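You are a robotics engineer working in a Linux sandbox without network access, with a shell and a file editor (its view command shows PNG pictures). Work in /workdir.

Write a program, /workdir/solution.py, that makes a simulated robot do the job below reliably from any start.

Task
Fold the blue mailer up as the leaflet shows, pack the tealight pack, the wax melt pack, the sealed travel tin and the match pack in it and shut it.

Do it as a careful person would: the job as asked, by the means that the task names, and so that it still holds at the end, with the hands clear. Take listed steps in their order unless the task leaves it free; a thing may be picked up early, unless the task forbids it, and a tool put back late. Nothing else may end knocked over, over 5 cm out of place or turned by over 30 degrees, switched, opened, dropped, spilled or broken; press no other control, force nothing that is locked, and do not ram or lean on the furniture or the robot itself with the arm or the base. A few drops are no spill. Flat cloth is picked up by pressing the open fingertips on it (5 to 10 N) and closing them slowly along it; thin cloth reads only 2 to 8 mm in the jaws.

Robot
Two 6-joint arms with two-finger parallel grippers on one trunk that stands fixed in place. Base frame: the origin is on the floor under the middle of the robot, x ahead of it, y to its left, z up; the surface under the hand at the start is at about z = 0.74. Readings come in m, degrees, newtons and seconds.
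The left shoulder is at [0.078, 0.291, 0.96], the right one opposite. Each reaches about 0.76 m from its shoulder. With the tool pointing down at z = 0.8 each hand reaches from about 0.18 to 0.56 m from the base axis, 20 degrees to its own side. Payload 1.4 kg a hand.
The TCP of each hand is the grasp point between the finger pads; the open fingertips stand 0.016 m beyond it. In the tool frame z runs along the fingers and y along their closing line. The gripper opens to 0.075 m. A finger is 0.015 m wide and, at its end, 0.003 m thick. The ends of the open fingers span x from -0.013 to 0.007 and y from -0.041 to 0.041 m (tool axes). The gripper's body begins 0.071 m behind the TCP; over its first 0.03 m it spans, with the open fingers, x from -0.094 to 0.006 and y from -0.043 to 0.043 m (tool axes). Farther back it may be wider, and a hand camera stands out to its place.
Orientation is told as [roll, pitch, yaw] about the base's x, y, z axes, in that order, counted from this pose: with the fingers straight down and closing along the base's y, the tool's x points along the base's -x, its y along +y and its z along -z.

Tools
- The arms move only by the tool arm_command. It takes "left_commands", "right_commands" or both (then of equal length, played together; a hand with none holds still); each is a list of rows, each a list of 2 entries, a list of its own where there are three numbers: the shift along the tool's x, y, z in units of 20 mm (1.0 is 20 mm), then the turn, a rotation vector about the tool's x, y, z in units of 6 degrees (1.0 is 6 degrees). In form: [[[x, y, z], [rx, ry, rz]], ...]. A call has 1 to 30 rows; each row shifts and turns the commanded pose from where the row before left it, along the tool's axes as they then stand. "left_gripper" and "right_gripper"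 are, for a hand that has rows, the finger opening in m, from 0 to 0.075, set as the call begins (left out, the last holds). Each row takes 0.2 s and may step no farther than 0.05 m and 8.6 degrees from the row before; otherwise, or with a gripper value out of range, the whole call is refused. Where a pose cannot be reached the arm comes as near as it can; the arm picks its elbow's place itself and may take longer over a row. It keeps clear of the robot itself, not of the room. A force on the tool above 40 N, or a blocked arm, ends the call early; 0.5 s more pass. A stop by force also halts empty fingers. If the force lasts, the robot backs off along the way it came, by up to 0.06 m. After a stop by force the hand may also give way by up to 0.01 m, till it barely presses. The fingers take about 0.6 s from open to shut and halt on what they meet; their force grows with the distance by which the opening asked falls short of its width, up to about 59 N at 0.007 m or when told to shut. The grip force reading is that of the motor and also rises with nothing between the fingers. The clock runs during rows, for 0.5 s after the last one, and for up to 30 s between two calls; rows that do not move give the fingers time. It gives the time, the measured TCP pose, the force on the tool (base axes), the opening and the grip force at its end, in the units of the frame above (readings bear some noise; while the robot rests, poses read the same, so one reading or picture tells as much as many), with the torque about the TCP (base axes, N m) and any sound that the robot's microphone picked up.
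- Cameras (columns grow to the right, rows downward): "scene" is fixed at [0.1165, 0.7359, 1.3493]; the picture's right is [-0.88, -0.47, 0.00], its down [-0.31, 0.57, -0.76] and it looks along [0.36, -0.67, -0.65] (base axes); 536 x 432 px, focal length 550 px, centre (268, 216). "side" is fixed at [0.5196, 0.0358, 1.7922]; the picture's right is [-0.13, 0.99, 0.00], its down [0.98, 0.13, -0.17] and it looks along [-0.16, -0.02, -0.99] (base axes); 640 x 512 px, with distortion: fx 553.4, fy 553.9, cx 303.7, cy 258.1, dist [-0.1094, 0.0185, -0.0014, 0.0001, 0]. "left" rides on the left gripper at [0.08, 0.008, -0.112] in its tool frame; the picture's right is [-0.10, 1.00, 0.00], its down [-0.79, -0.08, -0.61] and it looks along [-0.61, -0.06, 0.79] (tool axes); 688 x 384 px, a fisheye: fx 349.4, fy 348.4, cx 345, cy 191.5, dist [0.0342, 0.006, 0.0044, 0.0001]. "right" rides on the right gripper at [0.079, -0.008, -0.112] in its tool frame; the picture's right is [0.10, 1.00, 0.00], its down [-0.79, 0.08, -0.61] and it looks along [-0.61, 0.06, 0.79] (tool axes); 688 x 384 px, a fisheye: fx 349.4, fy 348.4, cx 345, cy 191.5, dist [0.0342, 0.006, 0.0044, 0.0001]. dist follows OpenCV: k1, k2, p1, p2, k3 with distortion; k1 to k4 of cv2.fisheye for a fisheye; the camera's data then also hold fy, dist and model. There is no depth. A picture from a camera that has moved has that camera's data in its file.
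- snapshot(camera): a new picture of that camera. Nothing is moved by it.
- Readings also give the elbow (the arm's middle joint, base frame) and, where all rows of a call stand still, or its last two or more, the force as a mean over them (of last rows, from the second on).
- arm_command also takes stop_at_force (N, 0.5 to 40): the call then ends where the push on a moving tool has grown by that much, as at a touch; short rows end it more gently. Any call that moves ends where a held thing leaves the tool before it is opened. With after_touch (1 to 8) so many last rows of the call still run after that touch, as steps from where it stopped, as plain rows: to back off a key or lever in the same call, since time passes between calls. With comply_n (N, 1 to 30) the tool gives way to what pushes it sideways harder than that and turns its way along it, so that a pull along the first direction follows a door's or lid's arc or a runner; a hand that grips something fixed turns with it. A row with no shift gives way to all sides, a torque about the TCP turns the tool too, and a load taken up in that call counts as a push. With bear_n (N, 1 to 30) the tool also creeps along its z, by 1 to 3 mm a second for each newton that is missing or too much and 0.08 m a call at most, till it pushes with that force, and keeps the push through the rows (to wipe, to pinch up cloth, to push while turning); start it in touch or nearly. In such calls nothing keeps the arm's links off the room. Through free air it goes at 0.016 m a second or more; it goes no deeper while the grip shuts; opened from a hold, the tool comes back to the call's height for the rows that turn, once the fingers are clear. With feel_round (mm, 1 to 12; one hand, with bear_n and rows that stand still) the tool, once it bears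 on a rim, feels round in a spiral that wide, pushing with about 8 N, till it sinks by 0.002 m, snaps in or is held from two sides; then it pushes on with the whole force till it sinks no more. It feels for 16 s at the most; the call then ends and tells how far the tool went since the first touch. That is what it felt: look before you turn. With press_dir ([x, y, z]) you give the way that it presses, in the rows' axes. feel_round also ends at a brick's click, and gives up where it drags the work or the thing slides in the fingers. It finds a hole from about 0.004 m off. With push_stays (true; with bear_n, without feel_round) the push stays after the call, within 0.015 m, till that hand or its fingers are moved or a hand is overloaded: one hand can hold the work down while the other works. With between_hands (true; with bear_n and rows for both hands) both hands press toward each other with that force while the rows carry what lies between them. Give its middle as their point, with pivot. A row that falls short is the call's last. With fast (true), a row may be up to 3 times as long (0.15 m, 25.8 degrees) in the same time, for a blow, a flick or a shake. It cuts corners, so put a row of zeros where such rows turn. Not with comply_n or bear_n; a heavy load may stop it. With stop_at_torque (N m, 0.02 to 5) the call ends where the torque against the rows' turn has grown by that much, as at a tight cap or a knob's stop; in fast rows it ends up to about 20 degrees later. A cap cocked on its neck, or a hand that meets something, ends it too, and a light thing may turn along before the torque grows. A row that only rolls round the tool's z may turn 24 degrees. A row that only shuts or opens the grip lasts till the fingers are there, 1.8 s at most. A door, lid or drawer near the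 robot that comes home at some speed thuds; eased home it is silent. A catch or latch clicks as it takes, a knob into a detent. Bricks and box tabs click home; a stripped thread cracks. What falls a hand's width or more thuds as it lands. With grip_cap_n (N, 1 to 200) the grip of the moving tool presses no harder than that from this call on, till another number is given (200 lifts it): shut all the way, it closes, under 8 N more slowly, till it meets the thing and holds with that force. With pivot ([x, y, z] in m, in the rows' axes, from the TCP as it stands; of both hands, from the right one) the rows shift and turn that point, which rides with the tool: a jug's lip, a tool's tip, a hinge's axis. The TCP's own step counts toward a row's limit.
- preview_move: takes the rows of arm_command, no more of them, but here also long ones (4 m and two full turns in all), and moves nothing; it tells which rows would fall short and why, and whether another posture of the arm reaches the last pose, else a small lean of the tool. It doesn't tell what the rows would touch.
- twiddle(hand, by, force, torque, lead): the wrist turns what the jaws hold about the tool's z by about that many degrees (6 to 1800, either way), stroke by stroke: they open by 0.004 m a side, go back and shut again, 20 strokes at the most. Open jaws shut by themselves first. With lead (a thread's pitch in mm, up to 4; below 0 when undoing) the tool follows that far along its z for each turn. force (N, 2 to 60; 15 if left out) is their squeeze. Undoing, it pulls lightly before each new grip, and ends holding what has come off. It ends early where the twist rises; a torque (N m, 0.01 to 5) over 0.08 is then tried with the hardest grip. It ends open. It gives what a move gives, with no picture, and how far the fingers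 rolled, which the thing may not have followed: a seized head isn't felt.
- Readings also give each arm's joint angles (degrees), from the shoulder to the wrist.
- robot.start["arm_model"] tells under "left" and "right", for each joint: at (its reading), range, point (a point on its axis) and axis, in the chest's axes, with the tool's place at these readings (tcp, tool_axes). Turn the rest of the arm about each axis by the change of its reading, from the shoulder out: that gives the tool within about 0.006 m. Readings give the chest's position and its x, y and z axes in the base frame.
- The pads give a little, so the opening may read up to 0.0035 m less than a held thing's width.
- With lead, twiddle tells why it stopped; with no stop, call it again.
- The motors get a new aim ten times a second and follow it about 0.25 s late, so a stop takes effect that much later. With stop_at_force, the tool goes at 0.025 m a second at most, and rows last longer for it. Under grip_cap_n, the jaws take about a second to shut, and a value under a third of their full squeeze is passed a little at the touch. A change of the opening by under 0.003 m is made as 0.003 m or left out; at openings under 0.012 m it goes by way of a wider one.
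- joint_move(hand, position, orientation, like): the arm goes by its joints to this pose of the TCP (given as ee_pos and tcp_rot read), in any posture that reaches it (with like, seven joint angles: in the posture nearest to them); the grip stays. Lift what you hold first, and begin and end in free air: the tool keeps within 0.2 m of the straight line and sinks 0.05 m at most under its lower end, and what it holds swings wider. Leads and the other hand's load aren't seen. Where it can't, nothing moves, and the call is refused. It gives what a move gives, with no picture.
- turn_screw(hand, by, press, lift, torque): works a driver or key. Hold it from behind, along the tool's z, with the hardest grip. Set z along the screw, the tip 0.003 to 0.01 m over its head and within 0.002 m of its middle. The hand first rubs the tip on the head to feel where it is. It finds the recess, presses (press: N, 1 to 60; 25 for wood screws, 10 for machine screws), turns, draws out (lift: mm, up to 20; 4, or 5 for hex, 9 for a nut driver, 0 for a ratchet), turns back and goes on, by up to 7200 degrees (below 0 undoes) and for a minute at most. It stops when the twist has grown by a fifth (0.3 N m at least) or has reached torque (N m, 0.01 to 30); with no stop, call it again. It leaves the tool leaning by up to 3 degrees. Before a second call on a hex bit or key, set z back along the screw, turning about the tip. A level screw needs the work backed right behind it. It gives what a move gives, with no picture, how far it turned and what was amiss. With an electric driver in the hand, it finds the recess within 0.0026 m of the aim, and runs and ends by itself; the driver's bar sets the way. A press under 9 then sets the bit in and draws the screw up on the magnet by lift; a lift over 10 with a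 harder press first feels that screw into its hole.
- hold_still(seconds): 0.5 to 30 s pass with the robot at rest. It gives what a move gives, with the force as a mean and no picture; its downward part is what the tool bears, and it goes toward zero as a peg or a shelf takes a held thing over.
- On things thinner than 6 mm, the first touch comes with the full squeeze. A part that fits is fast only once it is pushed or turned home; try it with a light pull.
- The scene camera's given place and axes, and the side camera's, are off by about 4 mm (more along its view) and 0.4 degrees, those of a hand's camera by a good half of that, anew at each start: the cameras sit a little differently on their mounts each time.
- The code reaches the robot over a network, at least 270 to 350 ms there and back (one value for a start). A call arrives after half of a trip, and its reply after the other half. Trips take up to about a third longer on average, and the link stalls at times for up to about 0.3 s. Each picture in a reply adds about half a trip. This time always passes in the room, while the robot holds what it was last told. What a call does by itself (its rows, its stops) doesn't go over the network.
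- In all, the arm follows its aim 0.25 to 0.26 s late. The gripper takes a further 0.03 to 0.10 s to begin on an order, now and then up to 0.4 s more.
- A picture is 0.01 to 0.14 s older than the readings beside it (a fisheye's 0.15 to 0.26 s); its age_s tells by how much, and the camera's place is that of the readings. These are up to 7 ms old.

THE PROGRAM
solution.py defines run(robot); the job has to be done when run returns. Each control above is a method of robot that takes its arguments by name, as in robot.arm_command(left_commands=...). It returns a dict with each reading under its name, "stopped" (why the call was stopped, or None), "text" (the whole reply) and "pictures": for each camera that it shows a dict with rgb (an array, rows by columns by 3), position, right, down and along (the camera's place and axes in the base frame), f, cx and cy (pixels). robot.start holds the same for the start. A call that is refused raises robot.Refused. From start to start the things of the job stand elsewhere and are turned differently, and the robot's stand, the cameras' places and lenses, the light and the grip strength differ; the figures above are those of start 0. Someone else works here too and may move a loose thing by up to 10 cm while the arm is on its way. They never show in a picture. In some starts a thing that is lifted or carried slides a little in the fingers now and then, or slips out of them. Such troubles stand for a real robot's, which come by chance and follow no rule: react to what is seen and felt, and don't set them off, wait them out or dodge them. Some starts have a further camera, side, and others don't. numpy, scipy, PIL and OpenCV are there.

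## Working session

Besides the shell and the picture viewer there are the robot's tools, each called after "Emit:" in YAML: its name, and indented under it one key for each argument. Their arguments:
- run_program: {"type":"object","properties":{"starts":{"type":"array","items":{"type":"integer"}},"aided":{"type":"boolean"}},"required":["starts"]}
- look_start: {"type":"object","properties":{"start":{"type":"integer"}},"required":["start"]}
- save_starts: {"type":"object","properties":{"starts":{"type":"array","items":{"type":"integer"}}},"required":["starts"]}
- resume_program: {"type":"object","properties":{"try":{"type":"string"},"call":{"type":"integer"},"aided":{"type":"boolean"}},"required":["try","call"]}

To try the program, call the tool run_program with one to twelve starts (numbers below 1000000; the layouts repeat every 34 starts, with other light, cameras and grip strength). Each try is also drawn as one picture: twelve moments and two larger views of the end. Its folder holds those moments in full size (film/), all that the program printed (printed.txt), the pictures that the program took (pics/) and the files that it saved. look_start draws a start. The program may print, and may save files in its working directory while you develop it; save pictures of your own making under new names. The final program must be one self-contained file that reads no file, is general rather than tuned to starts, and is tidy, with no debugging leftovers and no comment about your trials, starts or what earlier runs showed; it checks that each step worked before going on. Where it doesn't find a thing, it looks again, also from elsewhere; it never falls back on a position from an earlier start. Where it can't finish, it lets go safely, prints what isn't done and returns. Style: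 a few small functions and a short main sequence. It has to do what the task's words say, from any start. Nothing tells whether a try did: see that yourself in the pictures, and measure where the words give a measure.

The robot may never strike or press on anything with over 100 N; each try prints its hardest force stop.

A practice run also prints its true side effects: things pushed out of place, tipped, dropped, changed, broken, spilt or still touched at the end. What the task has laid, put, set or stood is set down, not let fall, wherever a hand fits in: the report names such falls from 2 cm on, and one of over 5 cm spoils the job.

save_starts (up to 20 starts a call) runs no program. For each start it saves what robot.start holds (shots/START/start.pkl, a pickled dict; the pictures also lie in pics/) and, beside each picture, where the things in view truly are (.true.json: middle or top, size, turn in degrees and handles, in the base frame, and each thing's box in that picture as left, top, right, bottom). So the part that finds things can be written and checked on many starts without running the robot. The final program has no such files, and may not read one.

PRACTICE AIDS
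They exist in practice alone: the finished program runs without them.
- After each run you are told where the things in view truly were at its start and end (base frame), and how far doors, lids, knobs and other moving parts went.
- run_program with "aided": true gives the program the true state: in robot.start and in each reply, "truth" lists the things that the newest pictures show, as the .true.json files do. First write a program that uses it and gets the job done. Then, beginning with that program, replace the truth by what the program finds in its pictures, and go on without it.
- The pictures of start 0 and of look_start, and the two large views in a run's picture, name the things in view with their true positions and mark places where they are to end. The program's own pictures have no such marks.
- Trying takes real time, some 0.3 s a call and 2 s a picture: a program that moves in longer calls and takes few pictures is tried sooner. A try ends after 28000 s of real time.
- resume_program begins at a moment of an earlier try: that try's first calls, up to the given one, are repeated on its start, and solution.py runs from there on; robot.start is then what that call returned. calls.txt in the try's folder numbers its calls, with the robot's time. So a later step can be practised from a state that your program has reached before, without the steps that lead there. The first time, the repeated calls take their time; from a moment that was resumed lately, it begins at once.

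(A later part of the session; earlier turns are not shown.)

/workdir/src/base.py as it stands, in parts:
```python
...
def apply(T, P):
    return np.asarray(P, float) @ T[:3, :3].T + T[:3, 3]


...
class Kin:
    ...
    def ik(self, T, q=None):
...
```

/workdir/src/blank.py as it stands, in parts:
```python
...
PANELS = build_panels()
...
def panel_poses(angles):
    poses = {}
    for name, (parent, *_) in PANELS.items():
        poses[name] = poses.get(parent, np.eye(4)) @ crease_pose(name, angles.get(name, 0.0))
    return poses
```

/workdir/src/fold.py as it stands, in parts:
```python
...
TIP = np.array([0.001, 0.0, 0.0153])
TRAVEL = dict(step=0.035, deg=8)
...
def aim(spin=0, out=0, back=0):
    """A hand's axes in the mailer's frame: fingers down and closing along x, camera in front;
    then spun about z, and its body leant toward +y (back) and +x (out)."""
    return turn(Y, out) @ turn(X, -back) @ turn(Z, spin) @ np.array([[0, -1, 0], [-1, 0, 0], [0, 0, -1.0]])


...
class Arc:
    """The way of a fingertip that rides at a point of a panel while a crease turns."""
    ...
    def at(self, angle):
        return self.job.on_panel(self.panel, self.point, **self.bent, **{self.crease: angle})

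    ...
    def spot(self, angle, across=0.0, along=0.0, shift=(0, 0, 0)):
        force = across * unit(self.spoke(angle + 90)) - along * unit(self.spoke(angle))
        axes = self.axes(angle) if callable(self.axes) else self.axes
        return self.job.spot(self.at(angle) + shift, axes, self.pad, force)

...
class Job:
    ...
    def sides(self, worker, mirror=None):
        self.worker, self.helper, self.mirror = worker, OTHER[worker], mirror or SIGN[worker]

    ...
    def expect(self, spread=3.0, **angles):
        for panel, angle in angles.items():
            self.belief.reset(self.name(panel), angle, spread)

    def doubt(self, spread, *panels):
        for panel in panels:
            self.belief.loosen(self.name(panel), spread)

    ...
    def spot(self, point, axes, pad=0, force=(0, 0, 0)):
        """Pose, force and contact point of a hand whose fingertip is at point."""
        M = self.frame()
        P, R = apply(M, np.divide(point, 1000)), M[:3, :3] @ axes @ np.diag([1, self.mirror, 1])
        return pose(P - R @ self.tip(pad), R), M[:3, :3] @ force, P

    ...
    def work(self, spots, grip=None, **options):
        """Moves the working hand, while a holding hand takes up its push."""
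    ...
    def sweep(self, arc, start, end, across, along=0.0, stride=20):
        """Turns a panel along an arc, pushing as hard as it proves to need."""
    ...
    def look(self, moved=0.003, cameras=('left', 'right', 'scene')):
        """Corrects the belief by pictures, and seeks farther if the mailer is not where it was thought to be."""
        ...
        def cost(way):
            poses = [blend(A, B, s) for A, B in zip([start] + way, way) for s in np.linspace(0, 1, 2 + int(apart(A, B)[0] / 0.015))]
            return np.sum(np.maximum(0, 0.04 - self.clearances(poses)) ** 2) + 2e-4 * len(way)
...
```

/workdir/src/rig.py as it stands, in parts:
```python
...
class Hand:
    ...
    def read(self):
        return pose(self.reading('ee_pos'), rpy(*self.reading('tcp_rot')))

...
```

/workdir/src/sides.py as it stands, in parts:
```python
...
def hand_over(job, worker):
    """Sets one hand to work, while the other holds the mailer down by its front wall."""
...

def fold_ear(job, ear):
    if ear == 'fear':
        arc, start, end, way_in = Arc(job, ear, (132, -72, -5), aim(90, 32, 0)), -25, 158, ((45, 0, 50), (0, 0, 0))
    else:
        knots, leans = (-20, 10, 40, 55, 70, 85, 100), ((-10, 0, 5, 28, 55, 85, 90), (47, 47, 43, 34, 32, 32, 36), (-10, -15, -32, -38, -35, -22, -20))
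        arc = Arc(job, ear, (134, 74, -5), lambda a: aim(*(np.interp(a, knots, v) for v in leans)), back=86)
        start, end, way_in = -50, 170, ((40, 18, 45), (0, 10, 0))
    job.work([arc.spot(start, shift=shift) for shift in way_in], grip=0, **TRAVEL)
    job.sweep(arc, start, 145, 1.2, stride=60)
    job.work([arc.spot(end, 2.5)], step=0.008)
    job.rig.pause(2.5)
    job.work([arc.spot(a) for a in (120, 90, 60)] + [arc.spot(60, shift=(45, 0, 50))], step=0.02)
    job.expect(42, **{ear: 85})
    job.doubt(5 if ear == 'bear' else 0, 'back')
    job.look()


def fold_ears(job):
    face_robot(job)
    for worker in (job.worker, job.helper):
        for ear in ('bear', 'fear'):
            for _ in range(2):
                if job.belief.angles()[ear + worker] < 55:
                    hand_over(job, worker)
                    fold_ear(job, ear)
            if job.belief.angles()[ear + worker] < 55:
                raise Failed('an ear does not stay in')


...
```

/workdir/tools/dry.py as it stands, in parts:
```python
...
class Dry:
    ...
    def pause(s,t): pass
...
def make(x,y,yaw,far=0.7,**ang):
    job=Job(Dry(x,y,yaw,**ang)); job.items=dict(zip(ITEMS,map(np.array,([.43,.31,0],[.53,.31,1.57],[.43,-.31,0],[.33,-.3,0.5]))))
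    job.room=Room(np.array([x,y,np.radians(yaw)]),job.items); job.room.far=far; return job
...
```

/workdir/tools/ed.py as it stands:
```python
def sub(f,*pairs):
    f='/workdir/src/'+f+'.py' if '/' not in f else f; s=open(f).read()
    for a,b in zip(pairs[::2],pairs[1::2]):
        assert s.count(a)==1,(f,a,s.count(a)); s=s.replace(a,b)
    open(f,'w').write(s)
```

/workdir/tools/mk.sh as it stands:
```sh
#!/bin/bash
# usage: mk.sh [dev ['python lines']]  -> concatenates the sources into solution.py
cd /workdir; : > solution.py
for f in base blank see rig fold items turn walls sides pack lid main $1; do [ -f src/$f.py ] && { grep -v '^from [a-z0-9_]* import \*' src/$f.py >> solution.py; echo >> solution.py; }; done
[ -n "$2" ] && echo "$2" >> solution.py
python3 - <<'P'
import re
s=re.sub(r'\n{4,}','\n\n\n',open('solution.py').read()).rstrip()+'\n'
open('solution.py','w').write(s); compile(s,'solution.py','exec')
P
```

View /workdir/view/a.png

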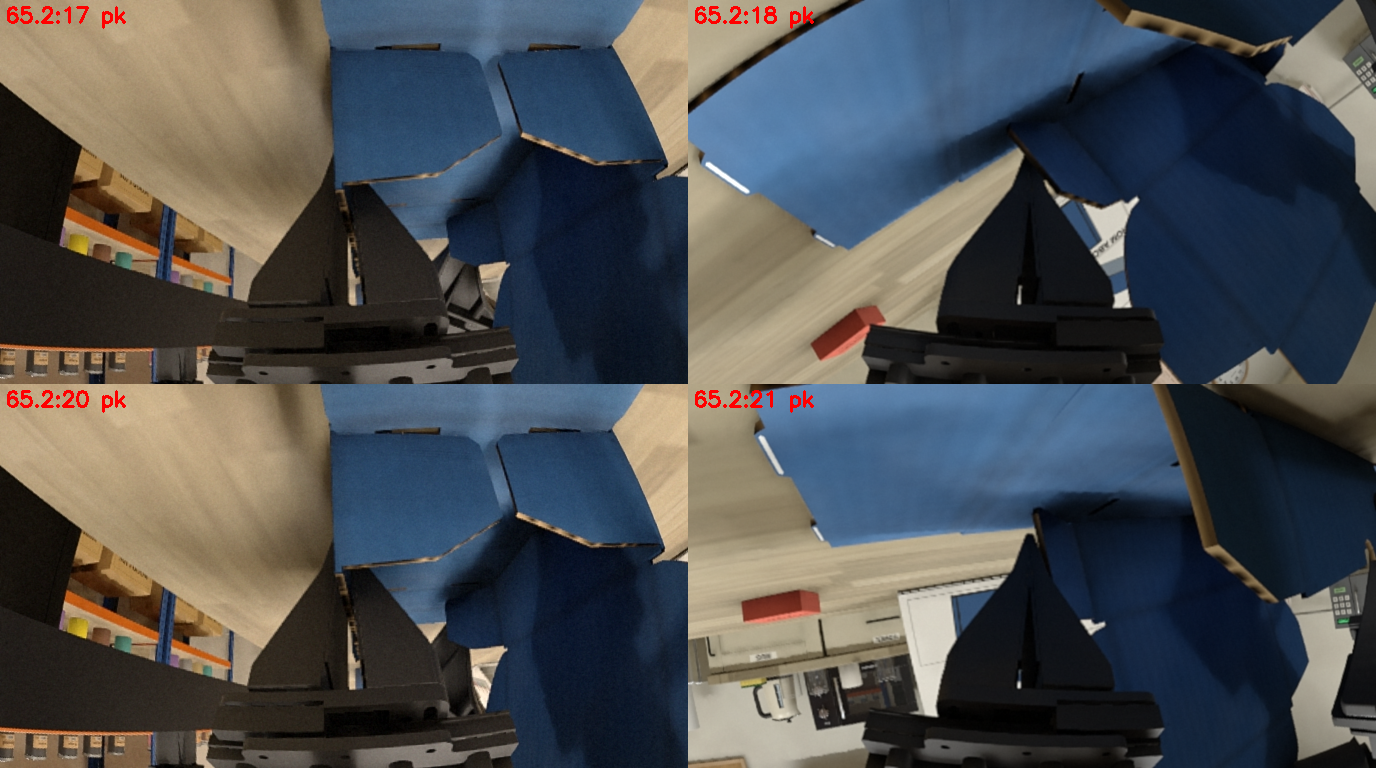

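```bash
cd /workdir; cat > /tmp/e9.py <<'E'
import sys; sys.path.insert(0,'/workdir/tools')
from dry import *
import itertools
def pts(ang,names,sp=6):
    P=panel_poses(ang); o=[]
    for n in names:
        ol=np.array(PANELS[n][3],float); c=ol.mean(0)
        for f in (1,0.75,0.5):
          for a,b in zip(ol,np.roll(ol,-1,0)):
            for s in np.linspace(0,1,1+int(np.linalg.norm(b-a)*f/sp),endpoint=False): o.append(apply(P[n],[*(c+f*(a+(b-a)*s-c))/1000,0.001])*1000)
    o=np.array(o); return o[o[:,0]>0]
B=np.array([((-31,-8,-10),(7,8,16)),((-50,-15,-30),(7,15,-10)),((-70,-26,-50),(7,26,-30)),((-80,-29,-72),(7,29,-50)),((-94,-45,-100),(7,45,-71)),((-78,-34,-200),(-10,34,-100)),((0,-20,-138),(102,20,-105))],float)
V=np.array([(x,y,z) for lo,hi in B[4:] for x in (lo[0],hi[0]) for y in (lo[1],hi[1]) for z in (lo[2],hi[2])])
def dist(P,R,p,b=B):
    L=((P-p)@R)[:,None]; return np.linalg.norm(L-np.clip(L,b[:,0],b[:,1]),axis=2).min()
job=make(0.405,0,-90,back=86); job.sides('R'); arc=Arc(job,'bear',(134,74,-5),None,back=86)
A=(-50,-35,-20,-5,10,25,40,55,70,85,100,115,130)
grid=[(s,o,b) for s in range(-20,131,10) for o in range(20,71,5) for b in range(-55,6,5)]
Rs=[aim(*g) for g in grid]; G=np.array(grid); cost=[]; info=[]
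for a in A:
    hi=np.interp(a,(-20,10,40,100,130),(88,94,98,98,90)); lo=np.interp(a,(-20,40),(68,80))
    W=np.vstack([pts(dict(back=b,lid=l),('wingR','lid'),9) for b,l in ((lo,-3),((lo+hi)/2,2),(hi,5))]); F=pts(dict(front=88,fearR=-10),('front','fearR'),9)
    c=[];I=[]
    for R in Rs:
        p=arc.at(a)+(0,10*(a==-50),0)-R@(TIP*1000); v=V@R.T+p
        w=dist(W,R,p); f=dist(F,R,p); low=v[:,2].min(); st=(186+0.58*v[:,2]-v[:,1]).min()*0.866
        I.append((w,f,low,st)); c.append(max(0,32-w)**2+max(0,18-f)**2*2+max(0,22-low)**2*3+max(0,22-st)**2)
    cost.append(np.array(c)); info.append(I)
D=(((G[:,None]-G[None])*(0.6,1,1))**2).sum(2)/60
tot=cost[0]; back=[]
for c in cost[1:]:
    M=tot[None]+D; back.append(M.argmin(1)); tot=M.min(1)+c
k=int((tot+(((G-(90,36,-20))*(0.6,1,1))**2).sum(1)/60).argmin()); path=[k]
for b in back[::-1]: k=b[k]; path.append(k)
for a,k,I in zip(A,path[::-1],info):
    T=job.spot(arc.at(a),Rs[k])[0]; print(a,grid[k],np.round(I[k]),'ik',round(KIN['R'].ik(T)[1]))
E
python3 /tmp/e9.py
```

```text
-50 (10, 55, -15) [26. 68. 25. 29.] ik 38
-35 (0, 55, -20) [34. 52. 23. 52.] ik 40
-20 (-10, 55, -20) [41. 54. 23. 61.] ik 39
-5 (-10, 55, -20) [44. 56. 24. 71.] ik 38
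10 (-10, 55, -25) [45. 47. 22. 91.] ik 41
25 (-10, 55, -25) [ 46.  50.  23. 101.] ik 41
40 (-10, 55, -25) [ 44.  52.  24. 111.] ik 42
55 (-10, 55, -25) [ 41.  50.  25. 119.] ik 43
70 (-10, 55, -30) [ 37.  41.  22. 134.] ik 38
85 (-20, 55, -30) [ 36.  36.  22. 139.] ik 34
100 (-20, 55, -30) [ 29.  29.  22. 141.] ik 33
115 (-20, 55, -35) [ 27.  18.  20. 148.] ik 23
130 (100, 25, -25) [ 29.  15.  67. 192.] ik 49
```

```bash
cd /workdir; sed -i 's/^A=.*/A=(-50,-35,-20,10,40,55,70,80,90,95,100,105,110,115,120,125,130,140,150,165)/; s/hi=np.interp(a,(-20,10,40,100,130),(88,94,98,98,90))/hi=np.interp(a,(-20,10,40,70,100,130,165),(88,94,98,98,93,88,76))/; s/lo=np.interp(a,(-20,40),(68,80))/lo=np.interp(a,(-20,40,130,165),(68,80,80,70))/; s/^D=\(.*\)\/60$/D=\1\/60; D[(abs(G[:,None]-G[None])>(20,10,10)).any(2)]=1e6/' /tmp/e9.py; python3 /tmp/e9.py
```

```text
-50 (10, 55, -15) [26. 68. 25. 29.] ik 38
-35 (0, 55, -20) [34. 52. 23. 52.] ik 40
-20 (-10, 55, -20) [41. 54. 23. 61.] ik 39
10 (-10, 55, -25) [45. 47. 22. 91.] ik 41
40 (-10, 55, -25) [ 44.  52.  24. 111.] ik 42
55 (-10, 55, -25) [ 41.  50.  25. 119.] ik 43
70 (-10, 55, -30) [ 37.  41.  22. 134.] ik 38
80 (-10, 55, -30) [ 34.  37.  23. 137.] ik 36
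90 (-20, 55, -30) [ 37.  34.  22. 140.] ik 34
95 (-20, 55, -30) [ 35.  32.  22. 140.] ik 33
100 (-20, 55, -30) [ 33.  29.  22. 141.] ik 33
105 (-20, 55, -30) [ 31.  27.  22. 140.] ik 33
110 (-20, 55, -30) [ 29.  25.  22. 140.] ik 33
115 (-20, 50, -35) [ 24.  17.  26. 154.] ik 30
120 (0, 40, -45) [ 20.  14.  17. 184.] ik 29
125 (0, 30, -45) [ 19.  16.  21. 192.] ik 34
130 (20, 20, -45) [ 15.  19.  22. 202.] ik 41
140 (40, 25, -40) [ 16.  15.  29. 193.] ik 45
150 (60, 20, -35) [ 19.  14.  48. 190.] ik 53
165 (80, 20, -35) [ 27.  15.  57. 188.] ik 55
```

```bash
cd /workdir; sed -i 's/^A=.*/A=(35,50,70,90,110,130,150,168)/; s/hi=np.interp(a,(-20,10,40,70,100,130,165),(88,94,98,98,93,88,76))/hi=np.interp(a,(35,70,100,130,165),(90,95,93,88,78))/; s/range(-20,131,10) for o/range(70,131,10) for o/' /tmp/e9.py; python3 /tmp/e9.py
cat > /tmp/e10.py <<'E'
import sys; sys.path.insert(0,'/workdir/tools')
from dry import *
for w in 'RL':
  job=make(0.405,0,-90,far=0.61,back=90,front=88,lid=5,bearL=-30,bearR=-30,fearL=-8,fearR=-8); job.rig.on=False; hand_over(job,w); job.rig.on=True
  for lean in eval(sys.argv[1]):
    arc=Arc(job,'bear',(134,74,-5),aim(*lean),back=88); print(lean)
    for a,b in ((40,90),(70,95),(100,93),(130,88),(168,78)):
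        job.expect(bear=a,back=b); job.rig.on=False; job.work([arc.spot(a,1.5)],grip=0); job.rig.on=True; job.work([arc.spot(a,1.5)])
  break
E
python3 /tmp/e10.py '[(95,35,-30)]' | sed -E 's/ L [a-zA-Z]+:[a-z0-9]+=[^ ]+//g'
```

```text
35 (110, 45, -30) [ 32.  27.  25. 163.] ik 32
50 (110, 40, -30) [ 36.  20.  39. 178.] ik 32
70 (100, 40, -30) [ 33.  17.  32. 193.] ik 32
90 (100, 30, -25) [ 29.  18.  61. 196.] ik 41
110 (100, 20, -25) [ 31.  17.  71. 199.] ik 49
130 (100, 20, -25) [ 32.  16.  70. 193.] ik 53
150 (110, 20, -25) [ 31.  19.  68. 186.] ik 51
168 (100, 20, -35) [ 31.  15.  56. 188.] ik 54
(95, 35, -30)
 7 <module>:8 R bearR:f=0(@0) R outerR:f=10(@0)
 9 <module>:8 R bearR:f=0(@0) R outerR:f=10(@0)
11 <module>:8 R base:f=10(@0) R bearR:f=0(@0) R fearR:rail=4(@0) R outerR:f=10(@0)
13 <module>:8 LR=42(f+1/rail@0) R base:f=10(@0) R bearR:f=0(@0) R fearR:rail=0(@0) R front:rail=5(@0) cmdLR=40(rail/rail@0)
15 <module>:8 LR=24(f+1/rail@0) R base:f=9(@0) R bearR:f=5(@0) cmdLR=28(rail/rail@0)
```

```bash
cd /workdir; python3 - <<'E'
s=open('/workdir/src/sides.py').read()
a=s.index('def fold_ear('); b=s.index('def fold_ears')
s=s[:a]+'''def back_ear_arc(job, knots, leans):
    return Arc(job, 'bear', (134, 74, -5), lambda a: aim(*(np.interp(a, knots, lean) for lean in leans)), back=86)


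def fetch_back_ear(job):
    """Brings a back ear round to the front, with the hand laid low so that it keeps off the lid's wing."""
    arc = back_ear_arc(job, (-50, -20, 10, 80), ((5, -10, -10, -15), (54, 54, 54, 54), (-15, -20, -24, -30)))
    job.work([arc.spot(-50, shift=shift) for shift in ((45, 14, 35), (0, 10, 0))], grip=0, **TRAVEL)
    job.sweep(arc, -50, 108, 1.2, stride=60)
    job.work([arc.spot(a) for a in (80, 50)] + [arc.spot(35, shift=(55, 0, 45))])


def fold_ear(job, ear):
    if ear == 'fear':
        arc, start, end = Arc(job, ear, (132, -72, -5), aim(90, 32, 0)), -25, 158
    else:
        fetch_back_ear(job)
        arc, start, end = back_ear_arc(job, (35, 70, 110), ((105, 100, 95), (43, 38, 31), (-30, -28, -21))), 28, 170
    job.work([arc.spot(start, shift=(50, 0, 45)), arc.spot(start)], grip=0, **TRAVEL)
    job.sweep(arc, start, 145, 1.2, stride=60)
    job.work([arc.spot(end, 2.5)], step=0.008)
    job.rig.pause(2.5)
    job.work([arc.spot(a) for a in (120, 90, 60)] + [arc.spot(60, shift=(45, 0, 50))], step=0.02)
    job.expect(42, **{ear: 85})
    job.doubt(6 if ear == 'bear' else 0, 'back')
    job.look()


'''+s[b:]
open('/workdir/src/sides.py','w').write(s)
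E
cat > /tmp/e6.py <<'E'
import sys; sys.path.insert(0,'/workdir/tools')
from dry import *
for back,w in ((72,'R'),(94,'L')):
  job=make(0.405,0,-90,far=0.61,back=back,front=88,lid=4,bearL=-30,bearR=-30,fearL=-8,fearR=-8); job.rig.on=False; hand_over(job,w); job.rig.on=True; fold_ear(job,'bear')
E
python3 /tmp/e6.py | sed -E 's/ [LR] front:f=[^ ]+//g'
```

```text
 6 fetch_back_ear:30 R bearR:f=0(@1) R low=26(rail) R stand=7(rail@1)
 7 fetch_back_ear:31 R bearR:f=0(@0) R low=24(rail) R outerR:f=11(@3) R stand=21(rail@0)
 8 fetch_back_ear:31 R bearR:f=0(@0) R low=24(rail) R outerR:f=11(@0)
 9 fetch_back_ear:31 R bearR:f=0(@0) R low=24(rail)
10 fetch_back_ear:32 R low=24(rail)
11 fold_ear:41 R outerR:f=10(@1)
12 fold_ear:42 R outerR:f=10(@0)
13 fold_ear:42 LR=31(f+1/rail@3) R base:f=11(@3) R bearR:f=0(@0) cmdLR=36(rail/rail@3)
14 fold_ear:43 LR=22(f+1/rail@0) R base:f=10(@0) R bearR:f=0(@0) cmdLR=37(rail/rail@0)
15 fold_ear:45 LR=34(f+1/rail@0) R base:f=11(@0) R bearR:f=3(@0) R outerR:f=11(@2) cmdLR=42(rail/rail@0)
 6 fetch_back_ear:30 L bearL:f=6(@1) L low=26(rail) L stand=7(rail@1) R tuck:j6=9(@0)
 7 fetch_back_ear:31 L bearL:f=0(@0) L low=24(rail) L outerL:f=11(@3) L stand=21(rail@0) R tuck:j6=9(@0)
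 8 fetch_back_ear:31 L bearL:f=0(@0) L low=24(rail) L outerL:f=11(@0) R tuck:j6=9(@0)
 9 fetch_back_ear:31 L bearL:f=0(@0) L low=24(rail) R tuck:j6=9(@0)
10 fetch_back_ear:32 L low=24(rail) R tuck:j6=9(@0)
11 fold_ear:41 L outerL:f=10(@1) R tuck:j6=9(@0)
12 fold_ear:42 L bearL:f=10(@4) L outerL:f=10(@0) R tuck:j6=9(@0)
13 fold_ear:42 L base:f=11(@3) L bearL:f=0(@0) L lid:rail=7(@3) L tuck:j6=0(@3) L wingL:rail=7(@3) LR=31(rail/f-1@3) R tuck:j6=9(@0) cmdLR=36(rail/rail@3)
14 fold_ear:43 L back:f=7(@0) L base:f=10(@0) L bearL:f=0(@0) L lid:f=3(@0) L lid:rail=0(@0) L tuck:j6=0(@0) L tuck:rail=1(@0) L wingL:f=3(@0) L wingL:rail=0(@0) LR=22(rail/f-1@0) R tuck:j6=9(@0) cmdLR=37(rail/rail@0)
15 fold_ear:45 L base:f=11(@0) L bearL:f=0(@0) L lid:rail=4(@0) L outerL:f=11(@2) L tuck:j6=0(@0) L tuck:rail=11(@0) L wingL:rail=4(@0) LR=34(rail/f-1@0) R tuck:j6=9(@0) cmdLR=42(rail/rail@0)
```

```bash
cd /workdir; python3 - <<'E'
import sys; sys.path.insert(0,'/workdir/tools')
from ed import sub
sub('sides',"(-50, -20, 10, 80), ((5, -10, -10, -15), (54, 54, 54, 54), (-15, -20, -24, -30))","(-50, 10, 80), ((0, -10, -15), (53, 54, 54), (-20, -24, -30))",
"((105, 100, 95), (43, 38, 31), (-30, -28, -21))","((105, 100, 92), (43, 38, 35), (-30, -28, -20))")
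E
python3 /tmp/e6.py | sed -E 's/ [LR] front:f=[^ ]+//g' | head -10; tools/mk.sh dev 'DEV.retry=True'; cp -r src old/src_066
```

```text
 6 fetch_back_ear:30 R bearR:f=0(@1) R low=25(rail) R stand=16(rail@1)
 7 fetch_back_ear:31 R bearR:f=0(@0) R low=24(rail) R outerR:f=10(@3) R stand=29(rail@0)
 8 fetch_back_ear:31 R bearR:f=0(@0) R low=24(rail) R outerR:f=11(@0)
 9 fetch_back_ear:31 R bearR:f=0(@0) R low=24(rail)
10 fetch_back_ear:32 R low=24(rail)
11 fold_ear:41 R outerR:f=10(@1)
12 fold_ear:42 R outerR:f=10(@0)
13 fold_ear:42 LR=36(f+1/rail@3) R base:f=11(@3) R bearR:f=0(@0) cmdLR=46(rail/rail@3)
14 fold_ear:43 LR=27(f+1/rail@0) R base:f=10(@0) R bearR:f=0(@0) cmdLR=48(rail/rail@0)
15 fold_ear:45 LR=39(rail/rail@0) R base:f=11(@0) R bearR:f=3(@0) R outerR:f=11(@2)
```

```bash
cd /workdir; wc -l src/*.py solution.py; cat tools/mk.sh tools/sum.sh tools/lg.sh
```

```text
    98 src/base.py
    56 src/blank.py
   130 src/dev.py
   246 src/fold.py
   169 src/items.py
   159 src/lid.py
    36 src/main.py
    66 src/pack.py
   242 src/rig.py
   261 src/see.py
   142 src/sides.py
   151 src/turn.py
   144 src/walls.py
  1900 solution.py
  3800 total
#!/bin/bash
# usage: mk.sh [dev ['python lines']]  -> concatenates the sources into solution.py
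cd /workdir; : > solution.py
for f in base blank see rig fold items turn walls sides pack lid main $1; do [ -f src/$f.py ] && { grep -v '^from [a-z0-9_]* import \*' src/$f.py >> solution.py; echo >> solution.py; }; done
[ -n "$2" ] && echo "$2" >> solution.py
python3 - <<'P'
import re
s=re.sub(r'\n{4,}','\n\n\n',open('solution.py').read()).rstrip()+'\n'
open('solution.py','w').write(s); compile(s,'solution.py','exec')
P
#!/bin/bash
# sum.sh RUN: one summary a start from the dev logs
for d in /workdir/runs/$(printf %03d $((10#$1)))_start*; do echo "== ${d##*/}: $(grep -E 'WITHDRAW|FAILED|Traceback' $d/log.txt | sed -E 's/^ *([0-9]+)\.[0-9] /\1 /; s/!! WITHDRAW/W/' | cut -c1-70 | tr '\n' ';')"
grep -E 'PEEK (end|failed)' $d/log.txt | tail -1 | grep -oE ' (lid|tuck|back|front|wing.|top.)=[^ ]+' | tr -d '\n'; echo; done
#!/bin/bash
# lg.sh RUN.START [from-step] [grep-pattern]: the log without the holder's part
r=${1%%.*}; s=${1#*.}; f=$(ls -d /workdir/runs/$(printf %03d $((10#$r)))_start$s)/log.txt
awk -v k="===== ${2:-}" 'index($0,k){f=1} f' $f | grep -E "${3:-.}" | sed -E 's/^ *([0-9]+)\.[0-9] /\1 /; s/  +/ /g; s/; the commanded pose is now the measured one//; s/ at [-0-9]+ [-0-9]+ [-0-9]+ err/ err/; s/ [0-9.]+s$//; s/ [a-z_]+\// /' | cut -c1-${W:-170}
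```

Emit:
run_program:
  starts: [26,2,9,7,5,1,4,6,8,11,12,13]
  aided: true

```text
start 26: the program ran to its end; ended at 795 s after 435 calls; force stops 0; side effects: none; picture: runs/066_start26/film.png
truly, at the start (base frame, m): blue mailer middle [0.469, -0.128, 0.741], turned -142.0 degrees; tealight pack middle [0.427, 0.141, 0.749], turned -77.0 degrees; blue mailer inside top [0.471, -0.131, 0.743], turned -142.0 degrees; wax melt pack middle [0.62, 0.143, 0.749], turned -128.0 degrees; sealed travel tin middle [0.395, -0.505, 0.75], turned -86.0 degrees; match pack middle [0.541, -0.435, 0.748], turned -177.0 degrees; blue mailer right inner wall middle [0.321, -0.242, 0.741], turned to 0.0 degrees (shut 90.0, open 0.0); blue mailer right back ear middle [0.43, -0.267, 0.741], turned to 0.0 degrees (shut 90.0, open 0.0); blue mailer right wall top middle [0.346, -0.223, 0.741], turned to 0.0 degrees (shut 90.0, open 0.0); blue mailer right outer wall middle [0.372, -0.203, 0.741], turned to -0.0 degrees (shut 90.0, open 0.0); blue mailer right lid wing middle [0.494, -0.33, 0.741], turned to 0.0 degrees (shut 90.0, open 0.0); blue mailer right front ear middle [0.324, -0.13, 0.741], turned to -0.0 degrees (shut 90.0, open 0.0); blue mailer back wall middle [0.523, -0.198, 0.741], turned to -0.0 degrees (shut 90.0, open 0.0); blue mailer lid middle [0.575, -0.266, 0.741], turned to -0.0 degrees (shut 90.0, open 0.0); blue mailer tuck flap middle [0.626, -0.332, 0.741], turned to -0.0 degrees (shut 90.0, open 0.0); blue mailer front wall middle [0.415, -0.059, 0.741], turned to 0.0 degrees (shut 90.0, open 0.0)
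truly, at the end (base frame, m): blue mailer middle [0.42, 0.01, 0.741], turned -90.0 degrees; tealight pack middle [0.318, 0.307, 0.749], turned 0.0 degrees; blue mailer inside top [0.424, 0.01, 0.743], turned -90.0 degrees; wax melt pack middle [0.432, 0.306, 0.749], turned -180.0 degrees; sealed travel tin middle [0.395, -0.505, 0.75], turned -86.0 degrees; match pack middle [0.541, -0.435, 0.748], turned -177.0 degrees; blue mailer left inner wall middle [0.419, 0.197, 0.744], turned to 1.2 degrees (shut 90.0, open 0.0); blue mailer left wall top middle [0.419, 0.165, 0.742], turned to 1.2 degrees (shut 90.0, open 0.0); blue mailer right wall top middle [0.421, -0.123, 0.787], turned to 41.4 degrees (shut 90.0, open 0.0); blue mailer left front ear middle [0.382, 0.099, 0.773], turned to 92.5 degrees (shut 90.0, open 0.0); blue mailer left lid wing middle [0.477, 0.114, 0.858], turned to 0.0 degrees (shut 90.0, open 0.0); blue mailer right inner wall middle [0.42, -0.098, 0.803], turned to 65.6 degrees (shut 90.0, open 0.0); blue mailer left outer wall middle [0.419, 0.133, 0.742], turned to 0.5 degrees (shut 90.0, open 0.0); blue mailer right outer wall middle [0.42, -0.103, 0.763], turned to 46.2 degrees (shut 90.0, open 0.0); blue mailer right front ear middle [0.383, -0.077, 0.773], turned to 96.2 degrees (shut 90.0, open 0.0); blue mailer right lid wing middle [0.476, -0.093, 0.858], turned to 5.4 degrees (shut 90.0, open 0.0)
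truly, parts that move: blue mailer right inner wall turns from 90 (shut) to 0 (open) degrees: 0 at the start, 0 to 111.8 on the way, 65.6 at the end; blue mailer right back ear turns from 90 (shut) to 0 (open) degrees: 0 at the start, -76.4 to 172 on the way, 94.1 at the end; blue mailer right wall top turns from 90 (shut) to 0 (open) degrees: 0 at the start, 0 to 75.4 on the way, 41.4 at the end; blue mailer right outer wall turns from 90 (shut) to 0 (open) degrees: -0 at the start, -0 to 90.8 on the way, 46.2 at the end; blue mailer right lid wing turns from 90 (shut) to 0 (open) degrees: 0 at the start, -0.2 to 5.4 on the way, 5.4 at the end; blue mailer right front ear turns from 90 (shut) to 0 (open) degrees: -0 at the start, -12.9 to 167.3 on the way, 96.2 at the end; blue mailer back wall turns from 90 (shut) to 0 (open) degrees: -0 at the start, -0 to 160.4 on the way, 90.6 at the end; blue mailer lid turns from 90 (shut) to 0 (open) degrees: -0 at the start, -29.8 to 57 on the way, -0.2 at the end
retry at 532 c283: a side wall does not click home
retry at 611 c329: the jaws do not get down over a side wall
retry at 690 c375: the jaws do not get down over a side wall
retry at 770 c421: the jaws do not get down over a side wall
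FAILED in fold_sides at 793.1 the jaws do not get down over a side wall

start 2: the program ran to its end; ended at 804 s after 449 calls; force stops 0; side effects: sealed travel tin was let fall 3 cm into its place; picture: runs/066_start2/film.png
truly, at the start (base frame, m): blue mailer middle [0.312, -0.066, 0.741], turned -109.0 degrees; tealight pack middle [0.271, 0.24, 0.749], turned -80.0 degrees; blue mailer inside top [0.316, -0.067, 0.743], turned -109.0 degrees; wax melt pack middle [0.51, 0.255, 0.749], turned -25.0 degrees; sealed travel tin middle [0.273, -0.382, 0.75], turned -158.0 degrees; match pack middle [0.598, -0.283, 0.748], turned -77.0 degrees; blue mailer left wall top middle [0.362, 0.08, 0.741], turned to 0.0 degrees (shut 90.0, open 0.0); blue mailer left inner wall middle [0.372, 0.111, 0.741], turned to 0.0 degrees (shut 90.0, open 0.0); blue mailer left outer wall middle [0.351, 0.05, 0.741], turned to -0.0 degrees (shut 90.0, open 0.0); blue mailer left front ear middle [0.267, 0.072, 0.741], turned to -0.0 degrees (shut 90.0, open 0.0); blue mailer left back ear middle [0.431, 0.016, 0.741], turned to 0.0 degrees (shut 90.0, open 0.0); blue mailer front wall middle [0.229, -0.038, 0.741], turned to 0.0 degrees (shut 90.0, open 0.0); blue mailer right outer wall middle [0.272, -0.182, 0.741], turned to -0.0 degrees (shut 90.0, open 0.0); blue mailer right wall top middle [0.262, -0.213, 0.741], turned to 0.0 degrees (shut 90.0, open 0.0); blue mailer right back ear middle [0.357, -0.204, 0.741], turned to 0.0 degrees (shut 90.0, open 0.0); blue mailer back wall middle [0.395, -0.095, 0.741], turned to -0.0 degrees (shut 90.0, open 0.0)
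truly, at the end (base frame, m): blue mailer middle [0.407, 0.005, 0.741], turned -89.0 degrees; tealight pack middle [0.436, 0.028, 0.752], turned -96.0 degrees; blue mailer inside top [0.411, 0.005, 0.743], turned -89.0 degrees; wax melt pack middle [0.385, 0.032, 0.752], turned -99.0 degrees; sealed travel tin middle [0.431, -0.001, 0.772], turned -132.0 degrees; match pack middle [0.598, -0.283, 0.748], turned -77.0 degrees; blue mailer left lid wing middle [0.462, 0.109, 0.858], turned to 0.0 degrees (shut 90.0, open 0.0); blue mailer left wall top middle [0.405, 0.095, 0.8], turned to 80.1 degrees (shut 90.0, open 0.0); blue mailer right lid wing middle [0.465, -0.097, 0.858], turned to 1.3 degrees (shut 90.0, open 0.0); blue mailer right wall top middle [0.408, -0.085, 0.8], turned to 80.6 degrees (shut 90.0, open 0.0); blue mailer left outer wall middle [0.405, 0.099, 0.771], turned to 89.6 degrees (shut 90.0, open 0.0); blue mailer left inner wall middle [0.405, 0.092, 0.772], turned to 99.1 degrees (shut 90.0, open 0.0); blue mailer right outer wall middle [0.408, -0.088, 0.771], turned to 89.6 degrees (shut 90.0, open 0.0); blue mailer right inner wall middle [0.408, -0.081, 0.772], turned to 98.6 degrees (shut 90.0, open 0.0); blue votive cup middle [0.34, -0.61, 0.766], turned -90.0 degrees; white votive cup middle [0.44, -0.61, 0.766], turned -90.0 degrees
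truly, parts that move: blue mailer left wall top turns from 90 (shut) to 0 (open) degrees: 0 at the start, 0 to 99 on the way, 80.1 at the end; blue mailer left inner wall turns from 90 (shut) to 0 (open) degrees: 0 at the start, 0 to 110.4 on the way, 99.1 at the end; blue mailer left outer wall turns from 90 (shut) to 0 (open) degrees: -0 at the start, -0 to 90.6 on the way, 89.6 at the end; blue mailer left front ear turns from 90 (shut) to 0 (open) degrees: -0 at the start, -25.4 to 166.4 on the way, 89.5 at the end; blue mailer left back ear turns from 90 (shut) to 0 (open) degrees: 0 at the start, -27.9 to 172 on the way, 89.5 at the end; blue mailer front wall turns from 90 (shut) to 0 (open) degrees: 0 at the start, 0 to 145.8 on the way, 89.9 at the end; blue mailer right outer wall turns from 90 (shut) to 0 (open) degrees: -0 at the start, -0 to 90.6 on the way, 89.6 at the end; blue mailer right wall top turns from 90 (shut) to 0 (open) degrees: 0 at the start, 0 to 98.8 on the way, 80.6 at the end
retry at 713 c381: the sealed travel tin catches on a wall
retry at 764 c415: the sealed travel tin does not get into the mailer
retry at 781 c428: the sealed travel tin does not get into the mailer
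retry at 797 c441: the sealed travel tin does not get into the mailer
FAILED in pack_items at 802.7 the sealed travel tin does not get into the mailer

start 9: the program ran to its end; ended at 710 s after 399 calls; force stops 0; side effects: none; picture: runs/066_start9/film.png
truly, at the start (base frame, m): blue mailer middle [0.388, -0.082, 0.741], turned -102.0 degrees; tealight pack middle [0.548, 0.188, 0.749], turned -55.0 degrees; blue mailer inside top [0.392, -0.083, 0.743], turned -102.0 degrees; wax melt pack middle [0.518, 0.333, 0.749], turned -175.0 degrees; sealed travel tin middle [0.693, -0.228, 0.75], turned 172.0 degrees; match pack middle [0.526, -0.31, 0.748], turned 34.0 degrees; blue mailer right outer wall middle [0.361, -0.201, 0.741], turned to -0.0 degrees (shut 90.0, open 0.0); blue mailer right wall top middle [0.354, -0.233, 0.741], turned to 0.0 degrees (shut 90.0, open 0.0); blue mailer right inner wall middle [0.347, -0.264, 0.741], turned to 0.0 degrees (shut 90.0, open 0.0); blue mailer right back ear middle [0.447, -0.214, 0.741], turned to 0.0 degrees (shut 90.0, open 0.0); blue mailer left front ear middle [0.328, 0.05, 0.741], turned to -0.0 degrees (shut 90.0, open 0.0); blue mailer right front ear middle [0.278, -0.176, 0.741], turned to -0.0 degrees (shut 90.0, open 0.0); blue mailer left inner wall middle [0.428, 0.101, 0.741], turned to 0.0 degrees (shut 90.0, open 0.0); blue mailer left wall top middle [0.421, 0.07, 0.741], turned to 0.0 degrees (shut 90.0, open 0.0); blue mailer left outer wall middle [0.414, 0.038, 0.741], turned to -0.0 degrees (shut 90.0, open 0.0); blue mailer back wall middle [0.474, -0.101, 0.741], turned to -0.0 degrees (shut 90.0, open 0.0)
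truly, at the end (base frame, m): blue mailer middle [0.402, 0.0, 0.741], turned -89.0 degrees; tealight pack middle [0.434, 0.029, 0.752], turned -92.0 degrees; blue mailer inside top [0.406, 0.001, 0.743], turned -89.0 degrees; wax melt pack middle [0.382, 0.034, 0.752], turned 87.0 degrees; sealed travel tin middle [0.693, -0.228, 0.75], turned 172.0 degrees; match pack middle [0.526, -0.31, 0.748], turned 34.0 degrees; blue votive cup middle [0.39, -0.51, 0.766], turned -90.0 degrees; blue mailer left wall top middle [0.401, 0.091, 0.8], turned to 80.3 degrees (shut 90.0, open 0.0); blue mailer left lid wing middle [0.464, 0.104, 0.858], turned to 0.0 degrees (shut 90.0, open 0.0); blue mailer right wall top middle [0.403, -0.09, 0.8], turned to 80.5 degrees (shut 90.0, open 0.0); blue mailer right lid wing middle [0.466, -0.102, 0.858], turned to 1.4 degrees (shut 90.0, open 0.0); blue mailer left outer wall middle [0.401, 0.094, 0.771], turned to 89.6 degrees (shut 90.0, open 0.0); blue mailer right outer wall middle [0.403, -0.093, 0.771], turned to 89.6 degrees (shut 90.0, open 0.0); blue mailer left inner wall middle [0.401, 0.087, 0.772], turned to 98.9 degrees (shut 90.0, open 0.0); blue mailer right inner wall middle [0.403, -0.086, 0.772], turned to 98.6 degrees (shut 90.0, open 0.0); white votive cup middle [0.49, -0.51, 0.766], turned -90.0 degrees
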